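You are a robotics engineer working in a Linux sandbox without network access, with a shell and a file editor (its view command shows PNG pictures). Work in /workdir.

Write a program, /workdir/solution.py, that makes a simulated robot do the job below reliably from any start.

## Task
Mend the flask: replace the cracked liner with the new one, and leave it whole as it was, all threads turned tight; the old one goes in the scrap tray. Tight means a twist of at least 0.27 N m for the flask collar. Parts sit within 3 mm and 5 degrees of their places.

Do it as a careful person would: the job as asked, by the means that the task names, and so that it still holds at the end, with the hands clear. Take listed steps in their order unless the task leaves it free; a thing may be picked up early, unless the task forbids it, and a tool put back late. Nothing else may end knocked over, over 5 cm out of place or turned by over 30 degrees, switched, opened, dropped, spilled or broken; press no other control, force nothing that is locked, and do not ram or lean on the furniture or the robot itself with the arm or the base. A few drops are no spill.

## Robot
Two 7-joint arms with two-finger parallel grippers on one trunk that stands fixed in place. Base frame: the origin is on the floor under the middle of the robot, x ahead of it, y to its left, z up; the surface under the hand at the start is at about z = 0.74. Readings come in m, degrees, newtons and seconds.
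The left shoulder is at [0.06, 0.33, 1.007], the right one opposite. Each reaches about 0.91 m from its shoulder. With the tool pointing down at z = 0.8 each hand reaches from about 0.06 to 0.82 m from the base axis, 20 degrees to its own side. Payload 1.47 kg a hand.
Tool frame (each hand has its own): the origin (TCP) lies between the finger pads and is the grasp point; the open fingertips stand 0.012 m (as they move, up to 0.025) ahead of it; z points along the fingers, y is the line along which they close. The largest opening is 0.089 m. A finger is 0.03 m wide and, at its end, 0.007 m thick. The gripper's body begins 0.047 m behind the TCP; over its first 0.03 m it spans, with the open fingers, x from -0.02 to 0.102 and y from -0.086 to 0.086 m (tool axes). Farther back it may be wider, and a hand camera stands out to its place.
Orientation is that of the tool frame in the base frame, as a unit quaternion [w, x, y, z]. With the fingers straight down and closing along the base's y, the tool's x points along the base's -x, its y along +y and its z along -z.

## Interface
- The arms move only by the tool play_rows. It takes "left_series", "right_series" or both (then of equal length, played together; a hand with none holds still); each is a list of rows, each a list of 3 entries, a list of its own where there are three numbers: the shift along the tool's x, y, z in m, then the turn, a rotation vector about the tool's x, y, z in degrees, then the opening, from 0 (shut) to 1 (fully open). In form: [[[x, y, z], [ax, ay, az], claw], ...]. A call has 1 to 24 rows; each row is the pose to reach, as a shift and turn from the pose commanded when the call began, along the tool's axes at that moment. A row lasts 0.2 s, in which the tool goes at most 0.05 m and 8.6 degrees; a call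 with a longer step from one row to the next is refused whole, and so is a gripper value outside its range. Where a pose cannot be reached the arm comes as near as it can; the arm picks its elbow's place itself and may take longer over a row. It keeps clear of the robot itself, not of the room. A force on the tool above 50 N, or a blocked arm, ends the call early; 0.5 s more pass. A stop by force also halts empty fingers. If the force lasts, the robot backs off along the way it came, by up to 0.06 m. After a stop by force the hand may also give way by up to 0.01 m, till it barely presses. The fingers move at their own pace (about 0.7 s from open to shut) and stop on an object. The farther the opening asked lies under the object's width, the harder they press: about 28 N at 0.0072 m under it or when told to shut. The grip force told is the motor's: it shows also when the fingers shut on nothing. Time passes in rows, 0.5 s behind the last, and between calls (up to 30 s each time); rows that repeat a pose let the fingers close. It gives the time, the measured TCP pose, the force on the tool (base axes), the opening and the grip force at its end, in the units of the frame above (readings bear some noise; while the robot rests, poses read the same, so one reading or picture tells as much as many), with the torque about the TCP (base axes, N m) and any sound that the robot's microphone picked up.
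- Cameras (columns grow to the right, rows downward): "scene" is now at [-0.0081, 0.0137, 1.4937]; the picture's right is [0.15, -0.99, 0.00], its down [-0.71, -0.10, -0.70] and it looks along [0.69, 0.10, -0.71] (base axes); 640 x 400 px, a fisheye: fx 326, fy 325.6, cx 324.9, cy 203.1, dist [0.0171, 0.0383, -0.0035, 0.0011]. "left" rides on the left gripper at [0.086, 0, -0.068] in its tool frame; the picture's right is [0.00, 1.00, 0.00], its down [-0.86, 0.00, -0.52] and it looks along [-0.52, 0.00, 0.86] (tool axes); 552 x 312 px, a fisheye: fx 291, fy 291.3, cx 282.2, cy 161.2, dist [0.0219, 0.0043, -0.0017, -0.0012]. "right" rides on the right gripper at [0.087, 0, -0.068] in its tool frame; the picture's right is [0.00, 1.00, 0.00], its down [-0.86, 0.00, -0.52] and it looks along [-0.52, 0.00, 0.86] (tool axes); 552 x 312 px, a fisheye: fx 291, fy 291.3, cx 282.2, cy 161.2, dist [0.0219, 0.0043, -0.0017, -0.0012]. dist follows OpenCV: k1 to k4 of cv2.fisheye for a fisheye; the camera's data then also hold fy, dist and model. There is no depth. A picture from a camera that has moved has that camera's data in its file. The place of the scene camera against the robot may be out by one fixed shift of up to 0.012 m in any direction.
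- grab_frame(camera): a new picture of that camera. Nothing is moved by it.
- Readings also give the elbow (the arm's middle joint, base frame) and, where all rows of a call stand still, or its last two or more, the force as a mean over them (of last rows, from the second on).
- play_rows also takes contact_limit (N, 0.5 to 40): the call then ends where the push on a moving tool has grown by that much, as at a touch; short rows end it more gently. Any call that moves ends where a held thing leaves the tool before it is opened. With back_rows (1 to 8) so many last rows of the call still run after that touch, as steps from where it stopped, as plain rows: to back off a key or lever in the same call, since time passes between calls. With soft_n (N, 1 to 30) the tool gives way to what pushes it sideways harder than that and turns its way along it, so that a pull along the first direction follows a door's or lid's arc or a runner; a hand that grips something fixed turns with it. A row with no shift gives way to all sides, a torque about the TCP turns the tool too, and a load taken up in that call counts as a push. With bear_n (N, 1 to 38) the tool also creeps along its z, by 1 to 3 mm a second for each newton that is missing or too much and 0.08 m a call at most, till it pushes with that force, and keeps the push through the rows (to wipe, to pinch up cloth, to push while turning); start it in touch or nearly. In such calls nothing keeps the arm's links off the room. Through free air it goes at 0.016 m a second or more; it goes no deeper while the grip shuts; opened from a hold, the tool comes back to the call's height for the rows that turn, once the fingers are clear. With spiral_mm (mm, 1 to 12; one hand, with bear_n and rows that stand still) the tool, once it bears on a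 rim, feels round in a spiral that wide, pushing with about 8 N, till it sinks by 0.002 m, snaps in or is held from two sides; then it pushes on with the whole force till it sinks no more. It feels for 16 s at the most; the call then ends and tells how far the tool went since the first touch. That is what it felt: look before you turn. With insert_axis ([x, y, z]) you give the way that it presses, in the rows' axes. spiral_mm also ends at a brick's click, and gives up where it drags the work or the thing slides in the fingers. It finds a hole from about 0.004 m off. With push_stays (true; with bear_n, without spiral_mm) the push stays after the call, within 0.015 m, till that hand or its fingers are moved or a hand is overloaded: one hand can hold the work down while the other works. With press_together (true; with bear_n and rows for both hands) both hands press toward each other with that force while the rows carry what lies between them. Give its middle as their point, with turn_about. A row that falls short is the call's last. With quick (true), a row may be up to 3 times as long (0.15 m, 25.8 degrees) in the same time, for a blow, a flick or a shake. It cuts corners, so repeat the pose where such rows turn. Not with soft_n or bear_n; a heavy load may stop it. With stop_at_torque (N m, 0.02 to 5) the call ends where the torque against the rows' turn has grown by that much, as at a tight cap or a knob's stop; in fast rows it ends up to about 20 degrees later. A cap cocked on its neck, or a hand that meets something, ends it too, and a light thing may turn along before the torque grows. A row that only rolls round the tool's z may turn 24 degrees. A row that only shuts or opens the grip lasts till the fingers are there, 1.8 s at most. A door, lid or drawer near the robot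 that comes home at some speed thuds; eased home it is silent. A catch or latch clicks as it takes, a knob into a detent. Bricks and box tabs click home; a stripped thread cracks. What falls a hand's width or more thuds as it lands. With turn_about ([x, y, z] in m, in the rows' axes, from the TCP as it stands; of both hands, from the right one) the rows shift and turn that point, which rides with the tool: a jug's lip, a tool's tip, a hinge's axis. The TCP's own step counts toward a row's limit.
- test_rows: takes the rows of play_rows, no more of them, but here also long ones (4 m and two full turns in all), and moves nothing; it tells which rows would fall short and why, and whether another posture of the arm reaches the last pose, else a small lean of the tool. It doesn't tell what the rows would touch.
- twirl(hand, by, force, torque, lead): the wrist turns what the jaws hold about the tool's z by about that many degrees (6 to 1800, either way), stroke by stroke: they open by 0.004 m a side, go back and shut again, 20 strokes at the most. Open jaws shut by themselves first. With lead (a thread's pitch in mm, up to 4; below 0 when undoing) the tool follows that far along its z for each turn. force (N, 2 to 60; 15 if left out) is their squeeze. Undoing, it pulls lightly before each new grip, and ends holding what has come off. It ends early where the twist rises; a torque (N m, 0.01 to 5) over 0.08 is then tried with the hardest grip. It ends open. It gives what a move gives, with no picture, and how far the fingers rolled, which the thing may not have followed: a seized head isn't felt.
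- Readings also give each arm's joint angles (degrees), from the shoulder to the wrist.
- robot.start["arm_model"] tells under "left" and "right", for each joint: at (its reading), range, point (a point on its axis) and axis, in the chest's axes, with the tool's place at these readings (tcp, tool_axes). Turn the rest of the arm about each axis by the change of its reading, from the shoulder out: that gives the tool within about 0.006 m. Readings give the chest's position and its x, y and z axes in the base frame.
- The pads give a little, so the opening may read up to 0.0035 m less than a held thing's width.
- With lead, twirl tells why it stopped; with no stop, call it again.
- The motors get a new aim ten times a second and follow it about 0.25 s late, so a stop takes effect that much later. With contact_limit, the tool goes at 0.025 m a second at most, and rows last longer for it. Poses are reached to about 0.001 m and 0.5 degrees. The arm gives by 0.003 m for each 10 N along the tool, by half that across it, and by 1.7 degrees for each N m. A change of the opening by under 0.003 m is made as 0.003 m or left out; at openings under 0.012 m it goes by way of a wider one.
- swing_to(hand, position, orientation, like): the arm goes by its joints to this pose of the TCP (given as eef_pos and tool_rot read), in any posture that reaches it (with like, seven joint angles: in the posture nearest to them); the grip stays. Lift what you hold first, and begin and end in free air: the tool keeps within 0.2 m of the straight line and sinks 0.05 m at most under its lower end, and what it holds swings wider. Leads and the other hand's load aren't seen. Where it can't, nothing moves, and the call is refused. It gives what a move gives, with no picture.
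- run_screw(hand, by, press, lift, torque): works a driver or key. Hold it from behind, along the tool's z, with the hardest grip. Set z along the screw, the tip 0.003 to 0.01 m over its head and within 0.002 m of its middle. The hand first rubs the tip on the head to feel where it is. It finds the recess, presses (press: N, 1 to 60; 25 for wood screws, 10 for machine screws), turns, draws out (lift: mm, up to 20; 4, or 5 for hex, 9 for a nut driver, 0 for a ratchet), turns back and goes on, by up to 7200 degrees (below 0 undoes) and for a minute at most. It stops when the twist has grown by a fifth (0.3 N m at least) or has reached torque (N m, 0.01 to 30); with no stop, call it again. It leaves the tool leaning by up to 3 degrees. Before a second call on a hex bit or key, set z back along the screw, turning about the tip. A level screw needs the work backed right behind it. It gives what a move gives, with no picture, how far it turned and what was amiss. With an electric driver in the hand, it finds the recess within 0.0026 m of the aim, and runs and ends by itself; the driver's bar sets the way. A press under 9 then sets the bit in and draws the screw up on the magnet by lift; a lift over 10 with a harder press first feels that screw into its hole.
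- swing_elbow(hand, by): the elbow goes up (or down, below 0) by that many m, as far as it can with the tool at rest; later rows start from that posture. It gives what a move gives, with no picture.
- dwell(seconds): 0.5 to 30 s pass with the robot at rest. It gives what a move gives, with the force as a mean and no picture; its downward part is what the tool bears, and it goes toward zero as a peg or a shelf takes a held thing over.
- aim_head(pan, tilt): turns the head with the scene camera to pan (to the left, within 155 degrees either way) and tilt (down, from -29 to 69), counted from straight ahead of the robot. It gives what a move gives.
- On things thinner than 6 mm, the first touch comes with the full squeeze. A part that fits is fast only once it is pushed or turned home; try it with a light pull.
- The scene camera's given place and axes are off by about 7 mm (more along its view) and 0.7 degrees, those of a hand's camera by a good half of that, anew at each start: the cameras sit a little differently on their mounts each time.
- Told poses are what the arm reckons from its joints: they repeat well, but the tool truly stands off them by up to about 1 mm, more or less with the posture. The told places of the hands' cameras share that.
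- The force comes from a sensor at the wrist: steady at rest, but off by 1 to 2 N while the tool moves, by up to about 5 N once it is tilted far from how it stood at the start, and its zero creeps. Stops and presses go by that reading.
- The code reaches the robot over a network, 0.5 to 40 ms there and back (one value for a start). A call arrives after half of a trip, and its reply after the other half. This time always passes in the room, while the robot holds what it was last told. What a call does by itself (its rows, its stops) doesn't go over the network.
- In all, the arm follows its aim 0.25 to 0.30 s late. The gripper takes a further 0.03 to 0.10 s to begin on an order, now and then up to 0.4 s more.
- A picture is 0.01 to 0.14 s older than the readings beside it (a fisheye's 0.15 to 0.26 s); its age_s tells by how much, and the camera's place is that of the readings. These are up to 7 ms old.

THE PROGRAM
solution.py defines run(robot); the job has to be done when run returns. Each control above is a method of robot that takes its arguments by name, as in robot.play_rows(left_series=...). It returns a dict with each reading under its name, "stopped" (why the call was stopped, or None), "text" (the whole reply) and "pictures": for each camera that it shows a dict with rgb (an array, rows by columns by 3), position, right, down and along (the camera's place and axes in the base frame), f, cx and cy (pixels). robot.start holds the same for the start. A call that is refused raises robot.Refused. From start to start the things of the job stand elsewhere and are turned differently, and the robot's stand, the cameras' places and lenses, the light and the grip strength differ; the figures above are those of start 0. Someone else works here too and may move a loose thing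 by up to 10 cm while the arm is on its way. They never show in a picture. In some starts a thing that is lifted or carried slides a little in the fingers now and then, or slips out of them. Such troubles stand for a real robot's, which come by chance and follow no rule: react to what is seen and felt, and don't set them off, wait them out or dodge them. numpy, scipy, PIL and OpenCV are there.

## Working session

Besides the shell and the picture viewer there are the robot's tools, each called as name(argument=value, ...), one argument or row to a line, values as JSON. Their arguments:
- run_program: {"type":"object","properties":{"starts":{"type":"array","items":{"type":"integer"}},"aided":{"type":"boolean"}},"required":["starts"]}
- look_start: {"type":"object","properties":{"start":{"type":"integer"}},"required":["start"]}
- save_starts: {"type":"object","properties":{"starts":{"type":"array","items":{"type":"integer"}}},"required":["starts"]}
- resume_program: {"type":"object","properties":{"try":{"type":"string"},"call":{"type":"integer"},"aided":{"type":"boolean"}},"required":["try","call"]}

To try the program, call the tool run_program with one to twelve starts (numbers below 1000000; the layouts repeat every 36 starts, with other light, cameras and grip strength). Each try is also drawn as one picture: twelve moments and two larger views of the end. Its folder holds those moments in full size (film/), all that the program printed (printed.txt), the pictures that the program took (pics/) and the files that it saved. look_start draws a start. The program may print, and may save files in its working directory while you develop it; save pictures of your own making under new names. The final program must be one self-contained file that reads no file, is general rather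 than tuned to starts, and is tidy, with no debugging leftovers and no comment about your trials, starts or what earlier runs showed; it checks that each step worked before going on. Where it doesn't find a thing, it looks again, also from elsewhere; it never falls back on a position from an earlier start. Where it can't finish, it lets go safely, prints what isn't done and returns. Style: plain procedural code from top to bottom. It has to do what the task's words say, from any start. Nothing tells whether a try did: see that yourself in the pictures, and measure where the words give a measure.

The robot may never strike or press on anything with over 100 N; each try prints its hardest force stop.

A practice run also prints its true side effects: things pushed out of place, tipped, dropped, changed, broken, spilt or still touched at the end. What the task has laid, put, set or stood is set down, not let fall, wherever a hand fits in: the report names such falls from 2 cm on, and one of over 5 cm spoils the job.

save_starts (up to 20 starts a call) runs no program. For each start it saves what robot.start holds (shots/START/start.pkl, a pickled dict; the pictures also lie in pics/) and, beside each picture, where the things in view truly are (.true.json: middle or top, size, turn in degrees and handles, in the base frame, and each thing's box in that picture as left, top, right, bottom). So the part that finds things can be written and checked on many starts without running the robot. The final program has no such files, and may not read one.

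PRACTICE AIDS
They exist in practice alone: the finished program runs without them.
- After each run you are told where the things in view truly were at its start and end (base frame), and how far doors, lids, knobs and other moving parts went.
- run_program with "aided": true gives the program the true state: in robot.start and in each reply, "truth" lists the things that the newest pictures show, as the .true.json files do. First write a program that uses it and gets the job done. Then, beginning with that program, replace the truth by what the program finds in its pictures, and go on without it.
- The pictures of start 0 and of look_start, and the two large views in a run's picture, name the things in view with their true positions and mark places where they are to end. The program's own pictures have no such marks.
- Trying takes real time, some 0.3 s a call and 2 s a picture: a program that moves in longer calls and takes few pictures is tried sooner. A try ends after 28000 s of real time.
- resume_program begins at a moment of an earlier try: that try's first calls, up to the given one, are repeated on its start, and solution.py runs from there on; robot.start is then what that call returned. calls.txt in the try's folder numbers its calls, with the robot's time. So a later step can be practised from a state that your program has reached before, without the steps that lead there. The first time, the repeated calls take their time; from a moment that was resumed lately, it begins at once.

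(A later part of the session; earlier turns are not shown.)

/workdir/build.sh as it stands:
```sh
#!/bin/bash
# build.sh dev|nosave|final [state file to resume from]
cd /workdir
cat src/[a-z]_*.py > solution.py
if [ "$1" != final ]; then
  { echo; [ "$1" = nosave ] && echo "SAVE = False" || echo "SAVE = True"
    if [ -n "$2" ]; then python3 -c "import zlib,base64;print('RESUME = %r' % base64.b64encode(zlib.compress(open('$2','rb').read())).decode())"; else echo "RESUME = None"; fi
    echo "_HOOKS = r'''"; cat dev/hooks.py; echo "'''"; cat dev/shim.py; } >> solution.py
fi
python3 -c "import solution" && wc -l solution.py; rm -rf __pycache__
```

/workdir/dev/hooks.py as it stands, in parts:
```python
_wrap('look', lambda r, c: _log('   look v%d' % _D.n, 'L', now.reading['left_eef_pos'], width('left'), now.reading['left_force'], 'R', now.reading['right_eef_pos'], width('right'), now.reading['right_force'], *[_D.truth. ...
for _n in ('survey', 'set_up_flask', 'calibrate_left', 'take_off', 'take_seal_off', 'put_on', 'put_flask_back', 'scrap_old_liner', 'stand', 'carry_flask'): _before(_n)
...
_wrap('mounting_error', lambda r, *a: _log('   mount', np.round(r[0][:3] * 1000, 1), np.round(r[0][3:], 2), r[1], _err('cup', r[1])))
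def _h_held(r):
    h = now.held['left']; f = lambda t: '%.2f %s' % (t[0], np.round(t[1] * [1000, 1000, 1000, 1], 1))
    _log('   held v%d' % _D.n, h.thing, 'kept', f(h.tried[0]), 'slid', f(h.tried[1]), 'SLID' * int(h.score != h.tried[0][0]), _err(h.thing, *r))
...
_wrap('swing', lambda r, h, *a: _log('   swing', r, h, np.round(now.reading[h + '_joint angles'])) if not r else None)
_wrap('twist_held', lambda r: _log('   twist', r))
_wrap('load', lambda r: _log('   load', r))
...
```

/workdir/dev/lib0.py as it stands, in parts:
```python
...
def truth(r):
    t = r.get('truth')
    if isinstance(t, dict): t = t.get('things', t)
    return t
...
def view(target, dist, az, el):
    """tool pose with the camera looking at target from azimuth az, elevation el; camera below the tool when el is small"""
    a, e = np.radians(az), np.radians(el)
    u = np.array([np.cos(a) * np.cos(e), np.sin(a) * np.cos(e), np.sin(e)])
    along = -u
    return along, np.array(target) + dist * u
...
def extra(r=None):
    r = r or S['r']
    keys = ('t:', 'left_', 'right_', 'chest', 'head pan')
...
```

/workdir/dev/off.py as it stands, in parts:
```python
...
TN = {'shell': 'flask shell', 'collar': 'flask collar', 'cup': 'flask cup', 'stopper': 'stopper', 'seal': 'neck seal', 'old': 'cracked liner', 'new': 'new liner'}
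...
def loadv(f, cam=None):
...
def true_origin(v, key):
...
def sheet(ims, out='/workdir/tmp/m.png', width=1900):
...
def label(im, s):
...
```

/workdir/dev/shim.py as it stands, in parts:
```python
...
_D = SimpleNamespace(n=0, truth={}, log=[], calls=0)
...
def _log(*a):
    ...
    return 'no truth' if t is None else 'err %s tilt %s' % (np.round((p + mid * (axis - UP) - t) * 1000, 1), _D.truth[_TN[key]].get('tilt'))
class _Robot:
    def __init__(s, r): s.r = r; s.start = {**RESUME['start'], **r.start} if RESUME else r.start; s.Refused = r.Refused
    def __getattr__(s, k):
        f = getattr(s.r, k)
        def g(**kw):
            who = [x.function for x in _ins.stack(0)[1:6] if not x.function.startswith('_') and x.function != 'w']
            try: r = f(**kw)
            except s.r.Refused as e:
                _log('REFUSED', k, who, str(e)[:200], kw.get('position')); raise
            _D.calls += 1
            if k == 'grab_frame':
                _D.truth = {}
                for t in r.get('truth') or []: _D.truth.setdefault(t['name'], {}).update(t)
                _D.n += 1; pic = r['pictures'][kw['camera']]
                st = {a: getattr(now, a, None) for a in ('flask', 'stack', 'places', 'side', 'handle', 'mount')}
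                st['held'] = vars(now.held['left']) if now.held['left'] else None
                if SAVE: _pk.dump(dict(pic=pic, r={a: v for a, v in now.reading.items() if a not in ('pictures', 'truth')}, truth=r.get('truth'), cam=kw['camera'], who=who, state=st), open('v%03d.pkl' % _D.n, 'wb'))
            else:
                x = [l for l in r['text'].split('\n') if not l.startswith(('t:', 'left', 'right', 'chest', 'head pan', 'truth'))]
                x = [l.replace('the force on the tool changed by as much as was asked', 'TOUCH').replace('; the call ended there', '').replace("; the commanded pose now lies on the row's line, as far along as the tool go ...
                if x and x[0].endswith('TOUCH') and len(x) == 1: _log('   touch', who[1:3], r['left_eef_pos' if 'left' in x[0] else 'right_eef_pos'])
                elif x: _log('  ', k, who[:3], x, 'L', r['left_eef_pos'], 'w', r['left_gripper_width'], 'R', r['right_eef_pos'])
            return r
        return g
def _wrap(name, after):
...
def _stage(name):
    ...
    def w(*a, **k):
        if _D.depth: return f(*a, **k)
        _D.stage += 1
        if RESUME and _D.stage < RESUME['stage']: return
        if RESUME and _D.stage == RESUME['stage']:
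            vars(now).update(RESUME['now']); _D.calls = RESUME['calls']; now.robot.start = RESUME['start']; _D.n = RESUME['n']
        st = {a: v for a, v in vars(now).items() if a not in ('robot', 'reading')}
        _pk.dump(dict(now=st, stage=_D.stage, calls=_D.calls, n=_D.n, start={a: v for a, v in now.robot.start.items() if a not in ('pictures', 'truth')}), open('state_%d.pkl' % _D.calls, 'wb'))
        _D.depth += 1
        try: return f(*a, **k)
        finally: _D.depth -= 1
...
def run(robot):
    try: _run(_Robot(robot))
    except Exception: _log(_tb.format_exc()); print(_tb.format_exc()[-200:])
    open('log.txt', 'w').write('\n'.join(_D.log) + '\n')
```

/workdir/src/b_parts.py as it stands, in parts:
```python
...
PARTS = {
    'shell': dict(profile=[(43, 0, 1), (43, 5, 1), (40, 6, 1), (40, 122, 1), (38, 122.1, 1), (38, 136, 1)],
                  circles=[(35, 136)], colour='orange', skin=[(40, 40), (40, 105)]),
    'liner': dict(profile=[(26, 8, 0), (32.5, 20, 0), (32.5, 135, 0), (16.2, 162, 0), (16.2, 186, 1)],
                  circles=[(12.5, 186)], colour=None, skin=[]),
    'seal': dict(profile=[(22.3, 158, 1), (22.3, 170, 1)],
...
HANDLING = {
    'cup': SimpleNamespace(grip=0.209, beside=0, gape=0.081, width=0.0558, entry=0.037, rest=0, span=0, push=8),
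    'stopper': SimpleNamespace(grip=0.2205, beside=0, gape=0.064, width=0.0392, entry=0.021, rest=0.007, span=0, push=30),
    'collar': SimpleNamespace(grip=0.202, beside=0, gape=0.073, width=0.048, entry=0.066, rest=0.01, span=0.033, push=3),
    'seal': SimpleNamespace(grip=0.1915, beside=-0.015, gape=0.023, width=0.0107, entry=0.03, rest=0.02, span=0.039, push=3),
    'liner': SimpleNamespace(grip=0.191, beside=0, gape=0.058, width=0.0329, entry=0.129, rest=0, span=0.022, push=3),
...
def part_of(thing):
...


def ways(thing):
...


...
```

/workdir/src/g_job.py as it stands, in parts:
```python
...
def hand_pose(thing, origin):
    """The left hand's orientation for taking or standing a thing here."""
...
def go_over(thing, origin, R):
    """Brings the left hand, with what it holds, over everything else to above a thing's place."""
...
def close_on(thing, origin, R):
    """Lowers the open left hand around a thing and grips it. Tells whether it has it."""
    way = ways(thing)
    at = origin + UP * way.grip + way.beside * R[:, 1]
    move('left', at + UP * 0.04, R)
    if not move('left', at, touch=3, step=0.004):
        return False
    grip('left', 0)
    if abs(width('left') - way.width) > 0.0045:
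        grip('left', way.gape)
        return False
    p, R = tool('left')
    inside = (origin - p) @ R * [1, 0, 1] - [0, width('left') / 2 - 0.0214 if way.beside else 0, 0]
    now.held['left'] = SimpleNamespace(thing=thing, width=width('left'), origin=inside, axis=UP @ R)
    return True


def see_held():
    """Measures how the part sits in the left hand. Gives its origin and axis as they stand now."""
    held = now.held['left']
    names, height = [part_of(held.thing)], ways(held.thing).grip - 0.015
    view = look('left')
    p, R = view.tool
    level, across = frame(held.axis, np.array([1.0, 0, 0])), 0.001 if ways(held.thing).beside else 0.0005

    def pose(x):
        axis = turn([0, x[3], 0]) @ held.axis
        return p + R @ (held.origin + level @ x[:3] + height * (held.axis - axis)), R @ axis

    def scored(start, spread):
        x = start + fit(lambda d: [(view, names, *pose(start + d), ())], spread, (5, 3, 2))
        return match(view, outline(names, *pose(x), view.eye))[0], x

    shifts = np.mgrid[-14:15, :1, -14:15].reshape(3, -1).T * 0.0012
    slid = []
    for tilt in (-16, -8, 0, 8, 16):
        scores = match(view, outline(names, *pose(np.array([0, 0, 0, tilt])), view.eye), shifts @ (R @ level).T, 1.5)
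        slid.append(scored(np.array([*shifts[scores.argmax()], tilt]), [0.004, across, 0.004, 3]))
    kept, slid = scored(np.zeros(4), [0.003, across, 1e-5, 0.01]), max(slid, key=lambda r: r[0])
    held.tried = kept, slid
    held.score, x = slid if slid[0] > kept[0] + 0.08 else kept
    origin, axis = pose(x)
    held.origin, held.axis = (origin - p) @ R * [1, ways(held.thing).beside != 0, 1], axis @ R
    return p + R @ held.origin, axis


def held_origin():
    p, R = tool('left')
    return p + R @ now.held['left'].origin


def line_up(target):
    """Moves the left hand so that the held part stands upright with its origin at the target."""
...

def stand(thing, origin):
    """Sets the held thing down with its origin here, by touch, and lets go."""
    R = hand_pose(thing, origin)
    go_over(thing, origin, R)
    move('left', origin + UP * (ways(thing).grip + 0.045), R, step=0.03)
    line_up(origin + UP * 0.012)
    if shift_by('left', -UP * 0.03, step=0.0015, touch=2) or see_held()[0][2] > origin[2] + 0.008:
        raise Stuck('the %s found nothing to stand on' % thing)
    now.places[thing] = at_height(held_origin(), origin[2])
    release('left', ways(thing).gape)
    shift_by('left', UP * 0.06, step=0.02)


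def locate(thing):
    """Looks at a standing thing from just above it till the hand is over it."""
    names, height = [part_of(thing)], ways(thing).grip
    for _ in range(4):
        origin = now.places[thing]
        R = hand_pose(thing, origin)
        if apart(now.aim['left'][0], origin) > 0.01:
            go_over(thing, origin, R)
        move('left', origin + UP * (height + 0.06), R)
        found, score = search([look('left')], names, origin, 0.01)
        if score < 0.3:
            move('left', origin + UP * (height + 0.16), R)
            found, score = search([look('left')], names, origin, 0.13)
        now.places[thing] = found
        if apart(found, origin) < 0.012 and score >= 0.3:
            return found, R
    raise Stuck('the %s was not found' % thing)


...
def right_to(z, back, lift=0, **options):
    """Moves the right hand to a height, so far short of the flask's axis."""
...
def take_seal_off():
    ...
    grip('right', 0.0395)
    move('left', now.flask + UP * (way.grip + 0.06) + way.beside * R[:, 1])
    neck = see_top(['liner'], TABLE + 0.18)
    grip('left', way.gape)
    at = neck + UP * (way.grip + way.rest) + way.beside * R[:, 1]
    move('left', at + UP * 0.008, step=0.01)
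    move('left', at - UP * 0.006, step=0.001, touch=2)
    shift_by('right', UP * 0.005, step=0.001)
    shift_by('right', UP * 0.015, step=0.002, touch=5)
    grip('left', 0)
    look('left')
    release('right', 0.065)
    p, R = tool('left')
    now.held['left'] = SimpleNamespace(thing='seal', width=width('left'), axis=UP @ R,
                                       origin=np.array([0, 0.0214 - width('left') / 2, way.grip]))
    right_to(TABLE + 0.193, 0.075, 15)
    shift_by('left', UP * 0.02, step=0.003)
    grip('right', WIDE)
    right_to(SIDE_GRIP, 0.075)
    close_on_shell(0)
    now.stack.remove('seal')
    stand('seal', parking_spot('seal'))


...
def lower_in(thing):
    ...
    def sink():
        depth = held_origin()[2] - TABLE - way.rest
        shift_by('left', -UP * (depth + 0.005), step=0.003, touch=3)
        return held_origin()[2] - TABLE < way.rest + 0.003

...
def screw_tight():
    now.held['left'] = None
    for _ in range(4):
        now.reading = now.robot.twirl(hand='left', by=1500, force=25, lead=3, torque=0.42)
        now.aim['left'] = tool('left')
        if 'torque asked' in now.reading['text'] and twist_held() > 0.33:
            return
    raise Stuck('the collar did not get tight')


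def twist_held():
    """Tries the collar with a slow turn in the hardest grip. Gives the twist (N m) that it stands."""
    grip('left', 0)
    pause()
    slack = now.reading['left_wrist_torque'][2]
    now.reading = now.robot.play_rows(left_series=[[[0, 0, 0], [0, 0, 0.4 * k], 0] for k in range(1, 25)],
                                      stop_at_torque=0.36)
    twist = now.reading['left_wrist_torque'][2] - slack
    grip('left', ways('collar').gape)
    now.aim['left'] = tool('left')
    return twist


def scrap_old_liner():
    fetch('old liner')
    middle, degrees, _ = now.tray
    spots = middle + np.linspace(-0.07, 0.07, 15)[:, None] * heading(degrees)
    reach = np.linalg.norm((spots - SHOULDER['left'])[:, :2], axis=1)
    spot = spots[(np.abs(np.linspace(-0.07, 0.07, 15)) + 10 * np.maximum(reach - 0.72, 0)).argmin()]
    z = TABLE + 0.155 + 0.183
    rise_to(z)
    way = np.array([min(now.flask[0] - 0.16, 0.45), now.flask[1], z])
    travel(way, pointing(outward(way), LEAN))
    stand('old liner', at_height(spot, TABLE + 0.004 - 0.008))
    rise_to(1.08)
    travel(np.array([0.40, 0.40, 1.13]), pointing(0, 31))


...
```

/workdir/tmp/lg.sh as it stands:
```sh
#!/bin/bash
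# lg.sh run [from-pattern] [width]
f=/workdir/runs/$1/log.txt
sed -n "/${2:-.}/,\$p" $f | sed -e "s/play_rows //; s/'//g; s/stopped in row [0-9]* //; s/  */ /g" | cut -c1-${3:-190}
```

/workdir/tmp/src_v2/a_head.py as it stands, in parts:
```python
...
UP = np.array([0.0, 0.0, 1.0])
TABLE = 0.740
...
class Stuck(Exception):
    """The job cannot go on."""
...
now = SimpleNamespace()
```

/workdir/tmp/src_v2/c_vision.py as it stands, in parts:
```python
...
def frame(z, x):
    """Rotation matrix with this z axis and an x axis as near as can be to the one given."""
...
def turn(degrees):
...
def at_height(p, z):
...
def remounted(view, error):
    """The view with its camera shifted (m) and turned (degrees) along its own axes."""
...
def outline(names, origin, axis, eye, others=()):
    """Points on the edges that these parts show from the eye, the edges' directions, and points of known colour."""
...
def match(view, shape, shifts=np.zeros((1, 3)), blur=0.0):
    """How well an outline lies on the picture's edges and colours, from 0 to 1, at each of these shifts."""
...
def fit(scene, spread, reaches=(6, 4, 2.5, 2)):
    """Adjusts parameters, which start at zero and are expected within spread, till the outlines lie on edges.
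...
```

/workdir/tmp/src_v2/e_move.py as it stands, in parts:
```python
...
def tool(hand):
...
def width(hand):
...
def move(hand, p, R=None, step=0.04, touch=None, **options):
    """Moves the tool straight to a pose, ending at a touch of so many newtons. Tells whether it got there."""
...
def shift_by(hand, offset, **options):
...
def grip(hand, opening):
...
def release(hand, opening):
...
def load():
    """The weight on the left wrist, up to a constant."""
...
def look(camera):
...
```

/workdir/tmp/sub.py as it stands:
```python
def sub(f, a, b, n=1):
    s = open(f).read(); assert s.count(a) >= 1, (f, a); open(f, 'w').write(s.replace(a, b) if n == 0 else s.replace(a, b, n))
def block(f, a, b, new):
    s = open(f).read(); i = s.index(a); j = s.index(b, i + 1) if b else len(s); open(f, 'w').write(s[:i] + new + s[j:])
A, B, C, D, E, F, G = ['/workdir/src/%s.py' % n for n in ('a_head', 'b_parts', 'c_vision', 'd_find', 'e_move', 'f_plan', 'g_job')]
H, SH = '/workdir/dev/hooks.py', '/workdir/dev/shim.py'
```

View /workdir/tmp/m.png

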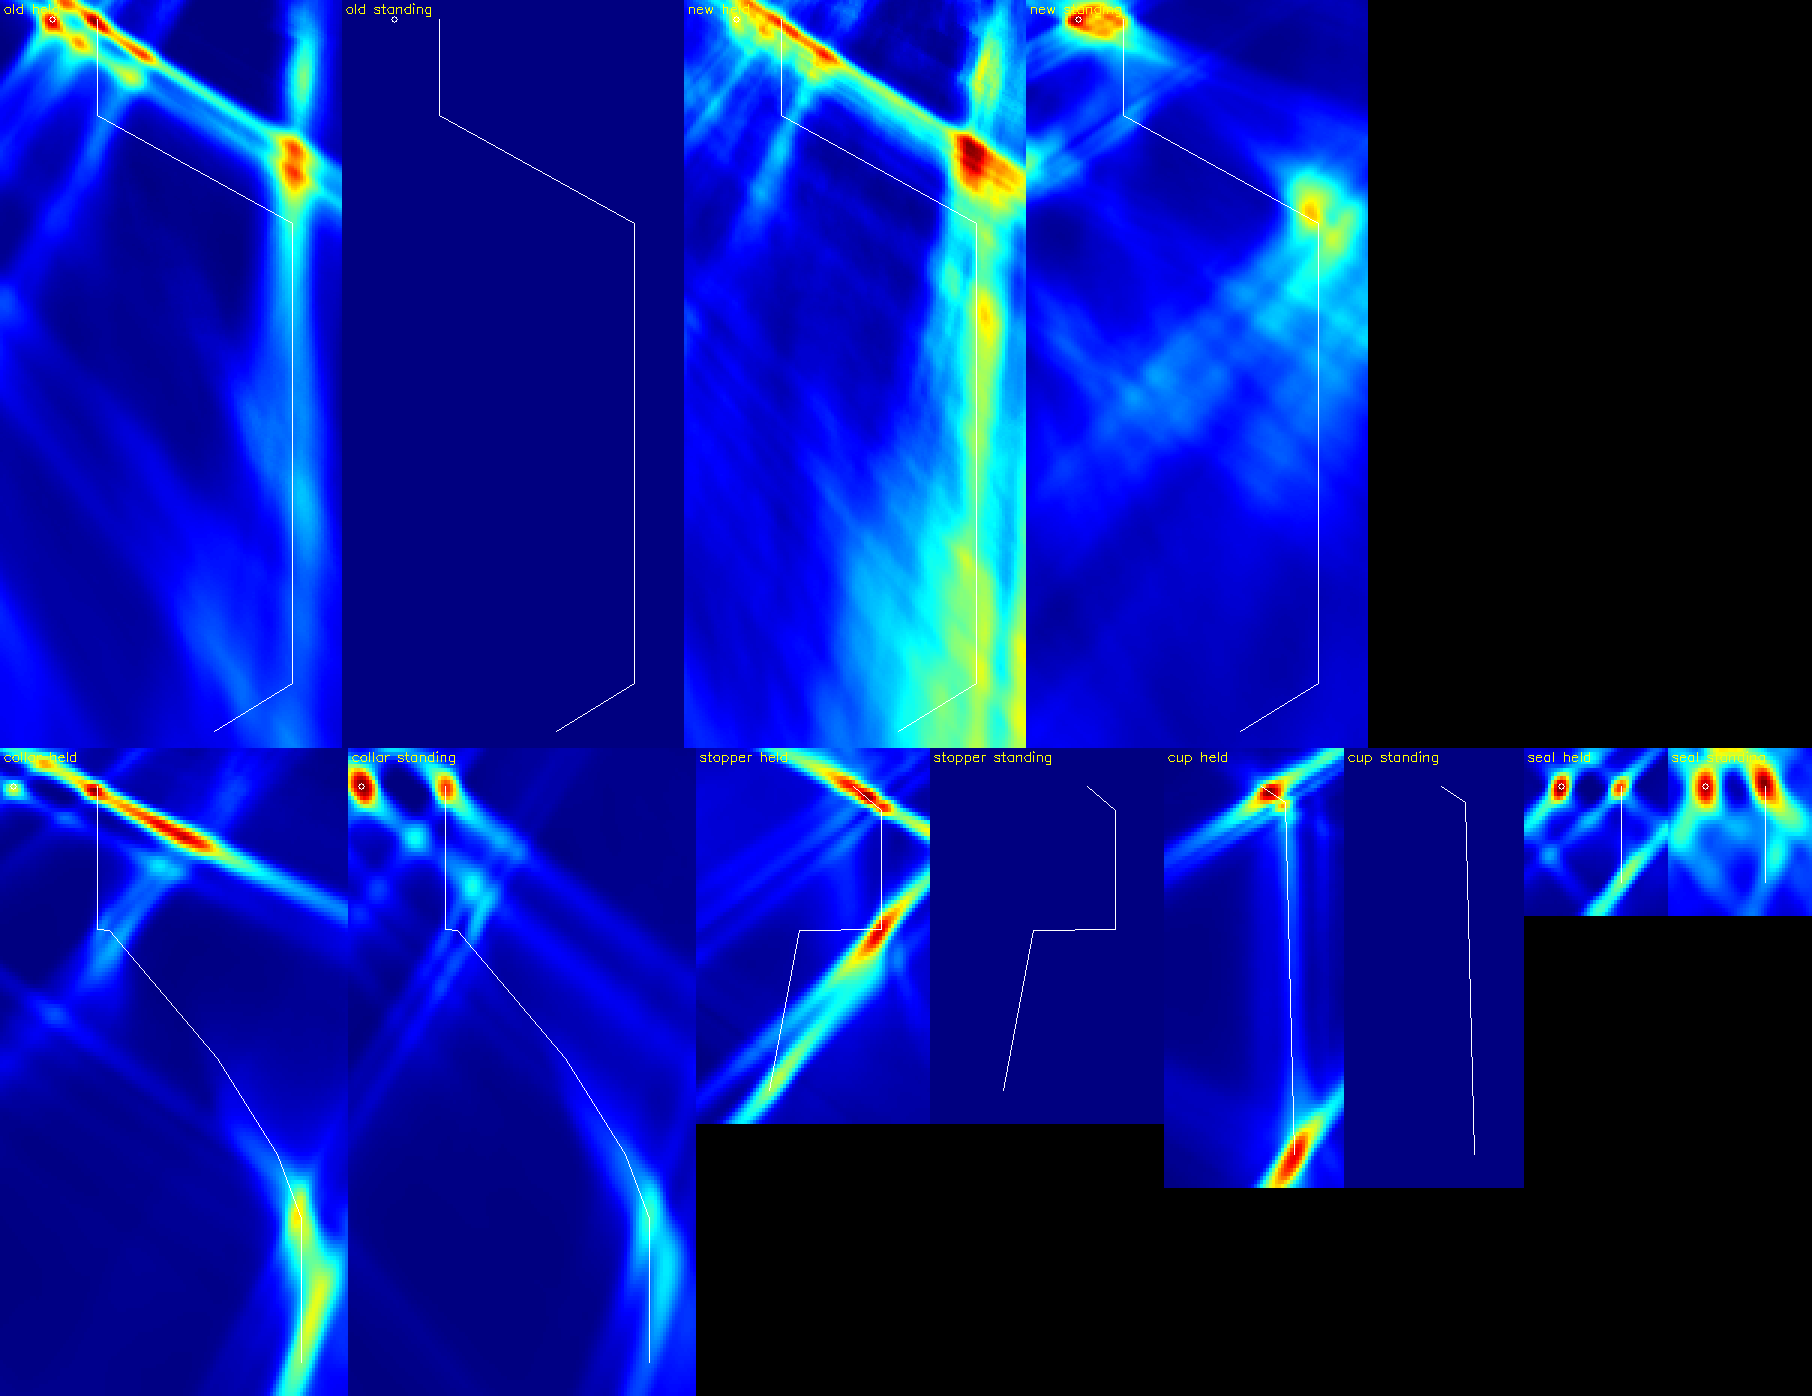

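```bash
cd /workdir; cat > tmp/heldtest.py <<'EOF'
exec(open('/workdir/dev/off.py').read())
import time
key = sys.argv[1]; variants = eval(sys.argv[2])
views = []
for f in sorted(glob.glob('/workdir/runs/042_start*/v*.pkl')):
    d = pickle.load(open(f, 'rb'))
    if d['who'][1] != 'see_held' or part_of(d['state']['held']['thing']) != key: continue
    v = loadv(f); st = v.extra['state']; k = {'old liner': 'old', 'new liner': 'new'}.get(st['held']['thing'], key)
    o = true_origin(v, k)
    if o is None or v.truth[TN[k]].get('tilt', 0) > 2: continue
    views.append((remounted(v, st['mount']['left']), o, f))
def measure(view, names, origin0, axis0, height):
    p, R = view.tool
    level, across = frame(axis0, np.array([1.0, 0, 0])), 0.001
    def pose(x):
        axis = turn([0, x[3], 0]) @ axis0
        return p + R @ (origin0 + level @ x[:3] + height * (axis0 - axis)), R @ axis
    def scored(start, spread):
        x = start + fit(lambda d: [(view, names, *pose(start + d), ())], spread, (5, 3, 2))
        return match(view, outline(names, *pose(x), view.eye))[0], x
    shifts = np.mgrid[-14:15, :1, -14:15].reshape(3, -1).T * 0.0012
    slid = []
    for tilt in (-16, -8, 0, 8, 16):
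        scores = match(view, outline(names, *pose(np.array([0, 0, 0, tilt])), view.eye), shifts @ (R @ level).T, 1.5)
        slid.append(scored(np.array([*shifts[scores.argmax()], tilt]), [0.004, across, 0.004, 3]))
    s, x = max(slid, key=lambda r: r[0])
    return s, *pose(x)
rng = np.random.default_rng(0)
for var in variants:
    PARTS[key].update(var); out = []
    for v, o, f in views:
        p, R = v.tool; h = HANDLING[key].grip - 0.015
        ax = turn([0, rng.uniform(-12, 12), 0]) @ (UP @ R)
        o0 = (o + UP * (h + rng.uniform(0, 0.01)) - p) @ R - h * ax
        s, oo, aa = measure(v, [key], o0, ax, h)
        e = (oo + aa * h - o - UP * h) * 1000
        out.append((s, e @ frame(UP, R[:, 0])[:, 0], e[2], np.degrees(aa @ frame(UP, R[:, 0])[:, 0])))
    out = np.array(out)
    print(var, '\n  median', np.median(out, 0), 'tilts', np.round(out[:, 3]).astype(int), 'dz', np.round(out[:, 2]).astype(int))
EOF
time (python3 tmp/heldtest.py liner "[{}, dict(profile=[(26, 8, 0), (32.5, 20, 0), (32.5, 136, 1), (16.2, 162, 1), (16.1, 184.5, 0), (15,186,0)], circles=[(12.4,185.5)])]" & python3 tmp/heldtest.py liner "[dict(profile=[(26, 8, 0), (32.5, 20, 0), (32.5, 135, 1), (16.2, 162, 1), (16, 185, 1)], circles=[(12.4,185.3)]), dict(profile=[(26, 8, 0), (32.5, 20, 0), (32.5, 137, 1), (16.2, 163, 1), (16, 184, 0), (14.5,186,0)], circles=[(12.4,185)])]"; wait)
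```

```text
{} 
  median [ 0.6618  0.4768 -2.2333 -0.1711] tilts [-1 22 -1  0 -1  0 -1  1 -1 12  3  0  7  3  2 -2  0  0  0 -3] dz [-2 -7 -4 -1 -4 -2 -4  1 -2 -6 -2 -2  5  1 -3 -4 -1 -1 -3 -4]
{'profile': [(26, 8, 0), (32.5, 20, 0), (32.5, 136, 1), (16.2, 162, 1), (16.1, 184.5, 0), (15, 186, 0)], 'circles': [(12.4, 185.5)]} 
  median [0.66   1.5436 0.3252 0.1606] tilts [-1 10  8 -1  2  0 -1 -1  2 -1  2  0  0  0  6 -1  1  0  1  6] dz [-1 -5  8 -7 -1  0 -3 -4  3 -9  2  1  1  0  5  0  4  1  1  7]
{'profile': [(26, 8, 0), (32.5, 20, 0), (32.5, 135, 1), (16.2, 162, 1), (16, 185, 1)], 'circles': [(12.4, 185.3)]} 
  median [0.646  0.9457 0.2254 0.0628] tilts [ 4 23  0  4 -1  0  0  2  0 11 -5  0  7  4  0  0  0  0  0 -6] dz [  5  -5  -1   5  -3  -1  -2   3  -1  -4  -9   0   7   3   0   2   1   0   1 -11]
{'profile': [(26, 8, 0), (32.5, 20, 0), (32.5, 137, 1), (16.2, 163, 1), (16, 184, 0), (14.5, 186, 0)], 'circles': [(12.4, 185)]} 
  median [0.6485 1.3427 0.8701 0.112 ] tilts [ 0  9  7 -1  2  0 -1 -1  2 -1  2  0  0  0  3 -1  1  0  1  7] dz [  1  -3   8  -6  -1   1  -3  -3   4 -11   2   1   1   0   1   1   5   2   2   8]
real	0m13.879s
user	0m24.183s
sys	0m2.737s
```

```bash
cd /workdir; cat > tmp/ed.py <<'EOF'
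exec(open('/workdir/tmp/sub.py').read())
sub(B, """profile=[(26, 8, 0), (32.5, 20, 0), (32.5, 135, 0), (16.2, 162, 0), (16.2, 186, 1)],
                  circles=[(12.5, 186)]""", """profile=[(26, 8, 0), (32.5, 20, 0), (32.5, 136, 1), (16.2, 162, 1), (16.1, 184.5, 0), (15, 186, 0)],
                  circles=[(12.4, 185.5)]""")
sub(B, "grip=0.1915, beside=-0.015, gape=0.023, width=0.0107, entry=0.03, rest=0.02,", "grip=0.1872, beside=-0.015, gape=0.023, width=0.0115, entry=0.03, rest=0.024,")
sub(G, """    now.held['left'] = SimpleNamespace(thing=thing, width=width('left'), origin=inside, axis=UP @ R)
    return True
""", """    now.held['left'] = SimpleNamespace(thing=thing, width=width('left'), origin=inside, axis=UP @ R)
    if part_of(thing) == 'liner':
        see_held(fresh=True)
    return True
""")
block(G, "def see_held", "def held_origin", '''def see_held(fresh=False):
    """Measures how the part sits in the left hand. Unless freshly gripped, it may have slid and tilted."""
    held = now.held['left']
    names, height = [part_of(held.thing)], ways(held.thing).grip - 0.015
    view = look('left')
    p, R = view.tool
    level = frame(held.axis, np.array([1.0, 0, 0]))

    def pose(x):
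        axis = turn([0, x[3], 0]) @ held.axis
        return p + R @ (held.origin + level @ x[:3] + height * (held.axis - axis)), R @ axis

    def scored(start, spread):
        x = start + fit(lambda d: [(view, names, *pose(start + d), ())], spread, (5, 3, 2))
        return match(view, outline(names, *pose(x), view.eye))[0], x

    score, x = scored(np.zeros(4), [0.003, 0.001, 1e-5, 0.01])
    held.tried = [(score, x)] * 2
    if not fresh:
        shifts = np.mgrid[-14:15, :1, -14:15].reshape(3, -1).T * 0.0012
        slides = []
        for tilt in (-16, -8, 0, 8, 16):
            shape = outline(names, *pose(np.array([0, 0, 0, tilt])), view.eye)
            best = match(view, shape, shifts @ (R @ level).T, 1.5).argmax()
            slides.append(scored(np.array([*shifts[best], tilt]), [0.004, 0.001, 0.004, 3]))
        slid = max(slides, key=lambda r: r[0])
        held.tried[1] = slid
        if slid[0] > score + (0.2 if names == ['liner'] and abs(x[0]) < 0.001 else 0.06):
            score, x = slid
    held.score = score
    origin, axis = pose(x)
    held.origin, held.axis = (origin - p) @ R * [1, ways(held.thing).beside != 0, 1], axis @ R
    return p + R @ held.origin, axis


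''')
block(G, "def stand(", "def locate", '''def stand(thing, origin):
    """Sets the held thing down with its origin here, by touch, and lets go."""
    R = hand_pose(thing, origin)
    go_over(thing, origin, R)
    move('left', origin + UP * (ways(thing).grip + 0.045), R, step=0.03)
    for _ in range(2):
        line_up(origin + UP * 0.012)
        if shift_by('left', -UP * 0.03, step=0.0015, touch=2):
            raise Stuck('the %s found nothing to stand on' % thing)
        if held_origin()[2] < origin[2] + 0.004:
            break
    now.places[thing] = at_height(held_origin(), origin[2])
    release('left', ways(thing).gape)
    if thing == 'seal':
        strip_seal()
    shift_by('left', UP * 0.06, step=0.02)


def strip_seal():
    """The ring may cling to the finger inside it. Pushed down and toward its middle, the finger comes free."""
    inward = now.aim['left'][1][:, 1]
    shift_by('left', 0.003 * inward - UP * 0.007, step=0.001, touch=20)
    look('left')
    shift_by('left', UP * 0.03, step=0.01)
    look('left')


''')
sub(G, "shift_by('right', UP * 0.015, step=0.002, touch=5)", "shift_by('right', UP * (way.rest - 0.005), step=0.002, touch=5)")
sub(G, "right_to(TABLE + 0.193, 0.075, 15)", "right_to(TABLE + 0.173 + way.rest, 0.075, 15)")
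sub(G, "return held_origin()[2] - TABLE < way.rest + 0.003", "return held_origin()[2] - TABLE < way.rest + 0.002")
sub(G, "'torque asked' in now.reading['text'] and twist_held() > 0.33", "'torque asked' in now.reading['text'] and stands_twist()")
block(G, "def twist_held", "def scrap_old", '''def stands_twist():
    """Tries the collar with a slow turn in the hardest grip. Tells whether it stands more than the twist asked for."""
    grip('left', 0)
    rows = [[[0, 0, 0], [0, 0, 0.4 * k], 0] for k in range(1, 25)]
    now.reading = now.robot.play_rows(left_series=rows, stop_at_torque=0.36)
    tight = 'torque grew' in (now.reading['stopped'] or '')
    grip('left', ways('collar').gape)
    now.aim['left'] = tool('left')
    return tight


''')
sub(H, "_wrap('twist_held'", "_wrap('stands_twist'")
sub(H, "def _h_held(r):", "def _h_held(r, **k):")
sub(H, "if _ins.stack(0)[2].function == 'take_seal_off'", "if _ins.stack(0)[2].function in ('take_seal_off', 'strip_seal')")
sub(SH, "    except Exception: _log(_tb.format_exc())", "    except _End: pass\n    except Exception: _log(_tb.format_exc())")
sub(SH, "class _Robot:", "class _End(BaseException): pass\nclass _Robot:")
sub(SH, "        st = {a: v for a, v in vars(now).items() if a not in ('robot', 'reading')}", "        if STOP and _D.stage >= STOP: raise _End()\n        st = {a: v for a, v in vars(now).items() if a not in ('robot', 'reading')}")
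sub('/workdir/build.sh', 'echo "_HOOKS', 'echo "STOP = ${STOP:-0}"; echo "_HOOKS')
EOF
python3 tmp/ed.py; grep -n "torque grew" runs/042_start0/log.txt | head -2 | cut -c1-250; STOP=9 ./build.sh dev runs/042_start1/state_125.pkl
```

```text
99:  576 #266    play_rows ['twist_held', 'screw_tight', 'put_on'] ['stopped in row 4 (left hand): the torque grew by the amount asked; the commanded pose is now the measured one'] L [0.4331, 0.0745, 0.9451] w 0.0476 R [0.4299, 0.0723, 0.8191]
102:  593 #271    play_rows ['twist_held', 'screw_tight', 'put_on'] ['stopped in row 5 (left hand): the torque grew by the amount asked; the commanded pose is now the measured one'] L [0.4332, 0.0746, 0.9458] w 0.0476 R [0.4299, 0.0724, 0.819]
1263 solution.py
```

resume_program(
  try="042_start1",
  call=125,
  aided=true,
)

```text
start 1: the program ran to its end; ended at 380 s after 63 calls; force stops 0; side effects: wj shell is still touched; picture: runs/043_start1/film.png
truly, at the start (base frame, m): flask shell middle [0.653, 0.039, 0.808], turned -85.0 degrees; new liner middle [0.677, 0.31, 0.838], turned 166.0 degrees; flask cup middle [0.655, 0.017, 0.939], turned -85.0 degrees; flask collar middle [0.655, 0.017, 0.898], turned -85.0 degrees; scrap tray top [0.698, -0.137, 0.744], turned -80.0 degrees; soap bar middle [0.49, -0.31, 0.751], turned -97.0 degrees
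truly, at the end (base frame, m): flask shell middle [0.429, 0.099, 0.808], turned -69.0 degrees; new liner middle [0.677, 0.31, 0.838], turned 166.0 degrees; neck seal middle [0.387, 0.336, 0.746], turned 92.0 degrees; stopper middle [0.348, 0.247, 0.759], turned 168.0 degrees; flask cup middle [0.62, 0.135, 0.763], turned -56.0 degrees; flask collar middle [0.492, 0.263, 0.776], turned -22.0 degrees; cracked liner middle [0.49, 0.47, 0.829], turned -18.0 degrees; scrap tray top [0.698, -0.137, 0.744], turned -80.0 degrees; flask board middle [0.71, 0.37, 0.754], turned -80.0 degrees; scrap tray middle [0.698, -0.137, 0.755], turned -80.0 degrees
```

```bash
cd /workdir; tmp/lg.sh 043_start1 . 210; python3 - <<'EOF'
exec(open('/workdir/dev/off.py').read())
ims=[]
for n in (25,26,27,28):
    v=loadv('/workdir/runs/043_start1/v%03d.pkl'%n); ims.append(label(cv2.resize(v.raw[90:,150:420,::-1],None,fx=1.7,fy=1.7),str(n)))
sheet(ims)
EOF
```

```text
 288 #125 == take_seal_off
 305 #137 see_top v24 [liner] shift [-0.1 0.2 0. ] err [ 0.7 0.3 -0. ] tilt 0
 307 #140 touch [take_seal_off, run] [0.4481, 0.0911, 0.9512]
 316 #145 look v25 L [0.4478, 0.0912, 0.9514] 0.0123 [-2.3, 0.6, 1.3] R [0.4304, 0.0723, 0.9343] 0.044 [1.4, -1.8, 0.6] [0.437, 0.079, 0.925] 1 [0.436, 0.079, 0.837] 0
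 328 #152 shell 0.0796 227 [-25. 66. 57. 140. 154. 70. 132.]
 328 #152 == stand seal [0.388 0.336 0.582]
 337 #158 held v26 seal kept 0.59 [ 2.8 -0.3 -0. -0. ] slid 0.82 [ 0.1 -1.5 -3.6 -0.2] SLID err [ 0.7 -0.1 -0.6] tilt 1
 339 #160 touch [shift_by, stand] [0.3733, 0.3278, 0.7727]
 346 #164 look v27 L [0.3764, 0.3294, 0.7656] 0.0231 [0.2, -0.3, 0.3] R [0.4362, 0.0778, 0.8207] 0.0796 [-1.6, -2.3, 1.6] [0.387, 0.336, 0.746] 0 None None
 348 #167 look v28 L [0.3759, 0.3294, 0.7955] 0.0231 [0.1, -0.4, 0.1] R [0.4361, 0.0778, 0.8207] 0.0796 [-1.0, -2.7, 1.9] [0.387, 0.336, 0.746] 0 None None
 349 #168 q [ -3. -20. 3. 157. 2. 43. 120.]
 349 #168 == take_off old liner
 361 #177 held v29 old liner kept 0.72 [ 2. -0.2 0. 0. ] slid 0.72 [ 2. -0.2 0. 0. ] err [ 2.3 -0.6 0.1] tilt 0
 361 #177 close_on True 0.0312 27.7 [ 34. -15. 0. 152. -0. 13. 0.] [0.2, -0.5, 0.2]
 367 #179 == stand old liner [0.492 0.472 0.732]
 373 #184 held v30 old liner kept 0.64 [-0.1 -0.3 0. 0. ] slid 0.64 [-0.4 -0.2 -0.4 0.3] err [ 1.9 1.4 -0.3] tilt 0
 375 #186 touch [shift_by, stand] [0.4897, 0.4716, 0.9228]
 380 #188 q [ -0. -23. -18. 148. -16. 24. 11.]
```

View /workdir/tmp/m.png

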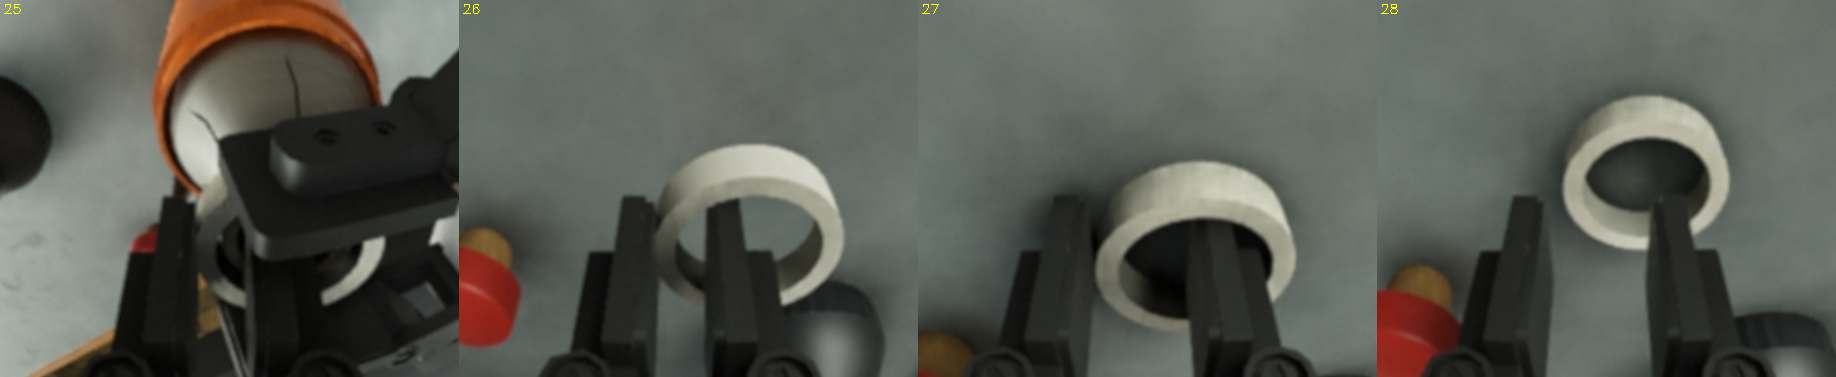

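```bash
cd /workdir; cat > tmp/ed.py <<'EOF'
exec(open('/workdir/tmp/sub.py').read())
sub(G, "    shift_by('right', UP * (way.rest - 0.005), step=0.002, touch=5)\n", "    shift_by('right', UP * 0.015, step=0.002, touch=5)\n    shift_by('right', UP * 0.007)\n")
sub(G, "right_to(TABLE + 0.173 + way.rest, 0.075, 15)", "right_to(TABLE + 0.2, 0.075, 15)")
EOF
python3 tmp/ed.py; STOP=8 ./build.sh dev runs/042_start5/state_125.pkl
```

```text
1264 solution.py
```

resume_program(
  try="042_start5",
  call=125,
  aided=true,
)

```text
start 5: the program ran to its end; ended at 345 s after 43 calls; force stops 0; side effects: wj shell is still touched; picture: runs/044_start5/film.png
truly, at the start (base frame, m): flask shell middle [0.649, 0.169, 0.808], turned -70.0 degrees; new liner middle [0.757, 0.448, 0.838], turned -160.0 degrees; flask cup middle [0.656, 0.149, 0.939], turned -70.0 degrees; flask collar middle [0.656, 0.149, 0.898], turned -70.0 degrees; scrap tray top [0.698, -0.091, 0.744], turned -73.0 degrees; soap bar middle [0.49, -0.21, 0.751], turned -97.0 degrees
truly, at the end (base frame, m): flask shell middle [0.427, 0.097, 0.808], turned -62.0 degrees; new liner middle [0.757, 0.448, 0.838], turned -160.0 degrees; neck seal middle [0.61, 0.273, 0.746], turned -21.0 degrees; stopper middle [0.39, 0.263, 0.759], turned 178.0 degrees; flask cup middle [0.526, 0.248, 0.763], turned 0.0 degrees; flask collar middle [0.428, 0.369, 0.776], turned 11.0 degrees; cracked liner middle [0.437, 0.077, 0.837], turned -63.0 degrees; scrap tray top [0.698, -0.091, 0.744], turned -73.0 degrees; flask board middle [0.66, 0.446, 0.754], turned -110.0 degrees; soap bar middle [0.49, -0.21, 0.751], turned -97.0 degrees; scrap tray middle [0.698, -0.091, 0.755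], turned -73.0 degrees; mate flask leaflet middle [0.964, 0.226, 0.873], turned -93.0 degrees
```

```bash
cd /workdir; tmp/lg.sh 044_start5 . 210
```

```text
 288 #125 == take_seal_off
 304 #137 see_top v24 [liner] shift [ 0.6 -0.4 0. ] err [ 1.3 0.4 -0. ] tilt 0
 307 #140 touch [take_seal_off, run] [0.4474, 0.0894, 0.9506]
 313 #143 [move, shift_by, take_seal_off] [(right hand): the held thing left the tool; the commanded pose is now the measured one] L [0.4475, 0.0894, 0.9506] w 0.0224 R [0.4291, 0.0698, 0.9359]
 316 #146 look v25 L [0.4473, 0.0896, 0.9507] 0.0128 [-1.1, 0.8, 0.5] R [0.4292, 0.0696, 0.9357] 0.0428 [0.8, -1.4, -0.8] [0.436, 0.077, 0.926] 1 [0.436, 0.077, 0.837] 0
 328 #153 shell 0.0792 227 [-17. 56. 51. 141. 157. 75. 142.]
 328 #153 == stand seal [0.612 0.28 0.582]
 334 #158 held v26 seal kept 0.72 [ 1.5 -0.7 -0. 0. ] slid 0.75 [ 0.2 -1.2 -2. 0.7] err [1.1 1.5 0.9] tilt 1
 336 #160 touch [shift_by, stand] [0.6116, 0.2955, 0.7706]
 342 #164 look v27 L [0.6116, 0.2922, 0.7644] 0.0228 [-0.2, -1.1, 2.3] R [0.4354, 0.076, 0.8196] 0.0792 [-0.6, -0.7, 0.0] [0.61, 0.273, 0.746] 0 None None
 344 #167 look v28 L [0.6111, 0.2931, 0.7931] 0.0228 [-0.1, -0.2, -0.1] R [0.4354, 0.0761, 0.8196] 0.0792 [-0.7, -1.2, -0.8] [0.61, 0.273, 0.746] 0 [0.437, 0.077, 0.837] 0
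 345 #168 q [ 10. 23. -7. 106. 4. 51. -4.]
```

```bash
cd /workdir
./build.sh dev
```

```text
1264 solution.py
```

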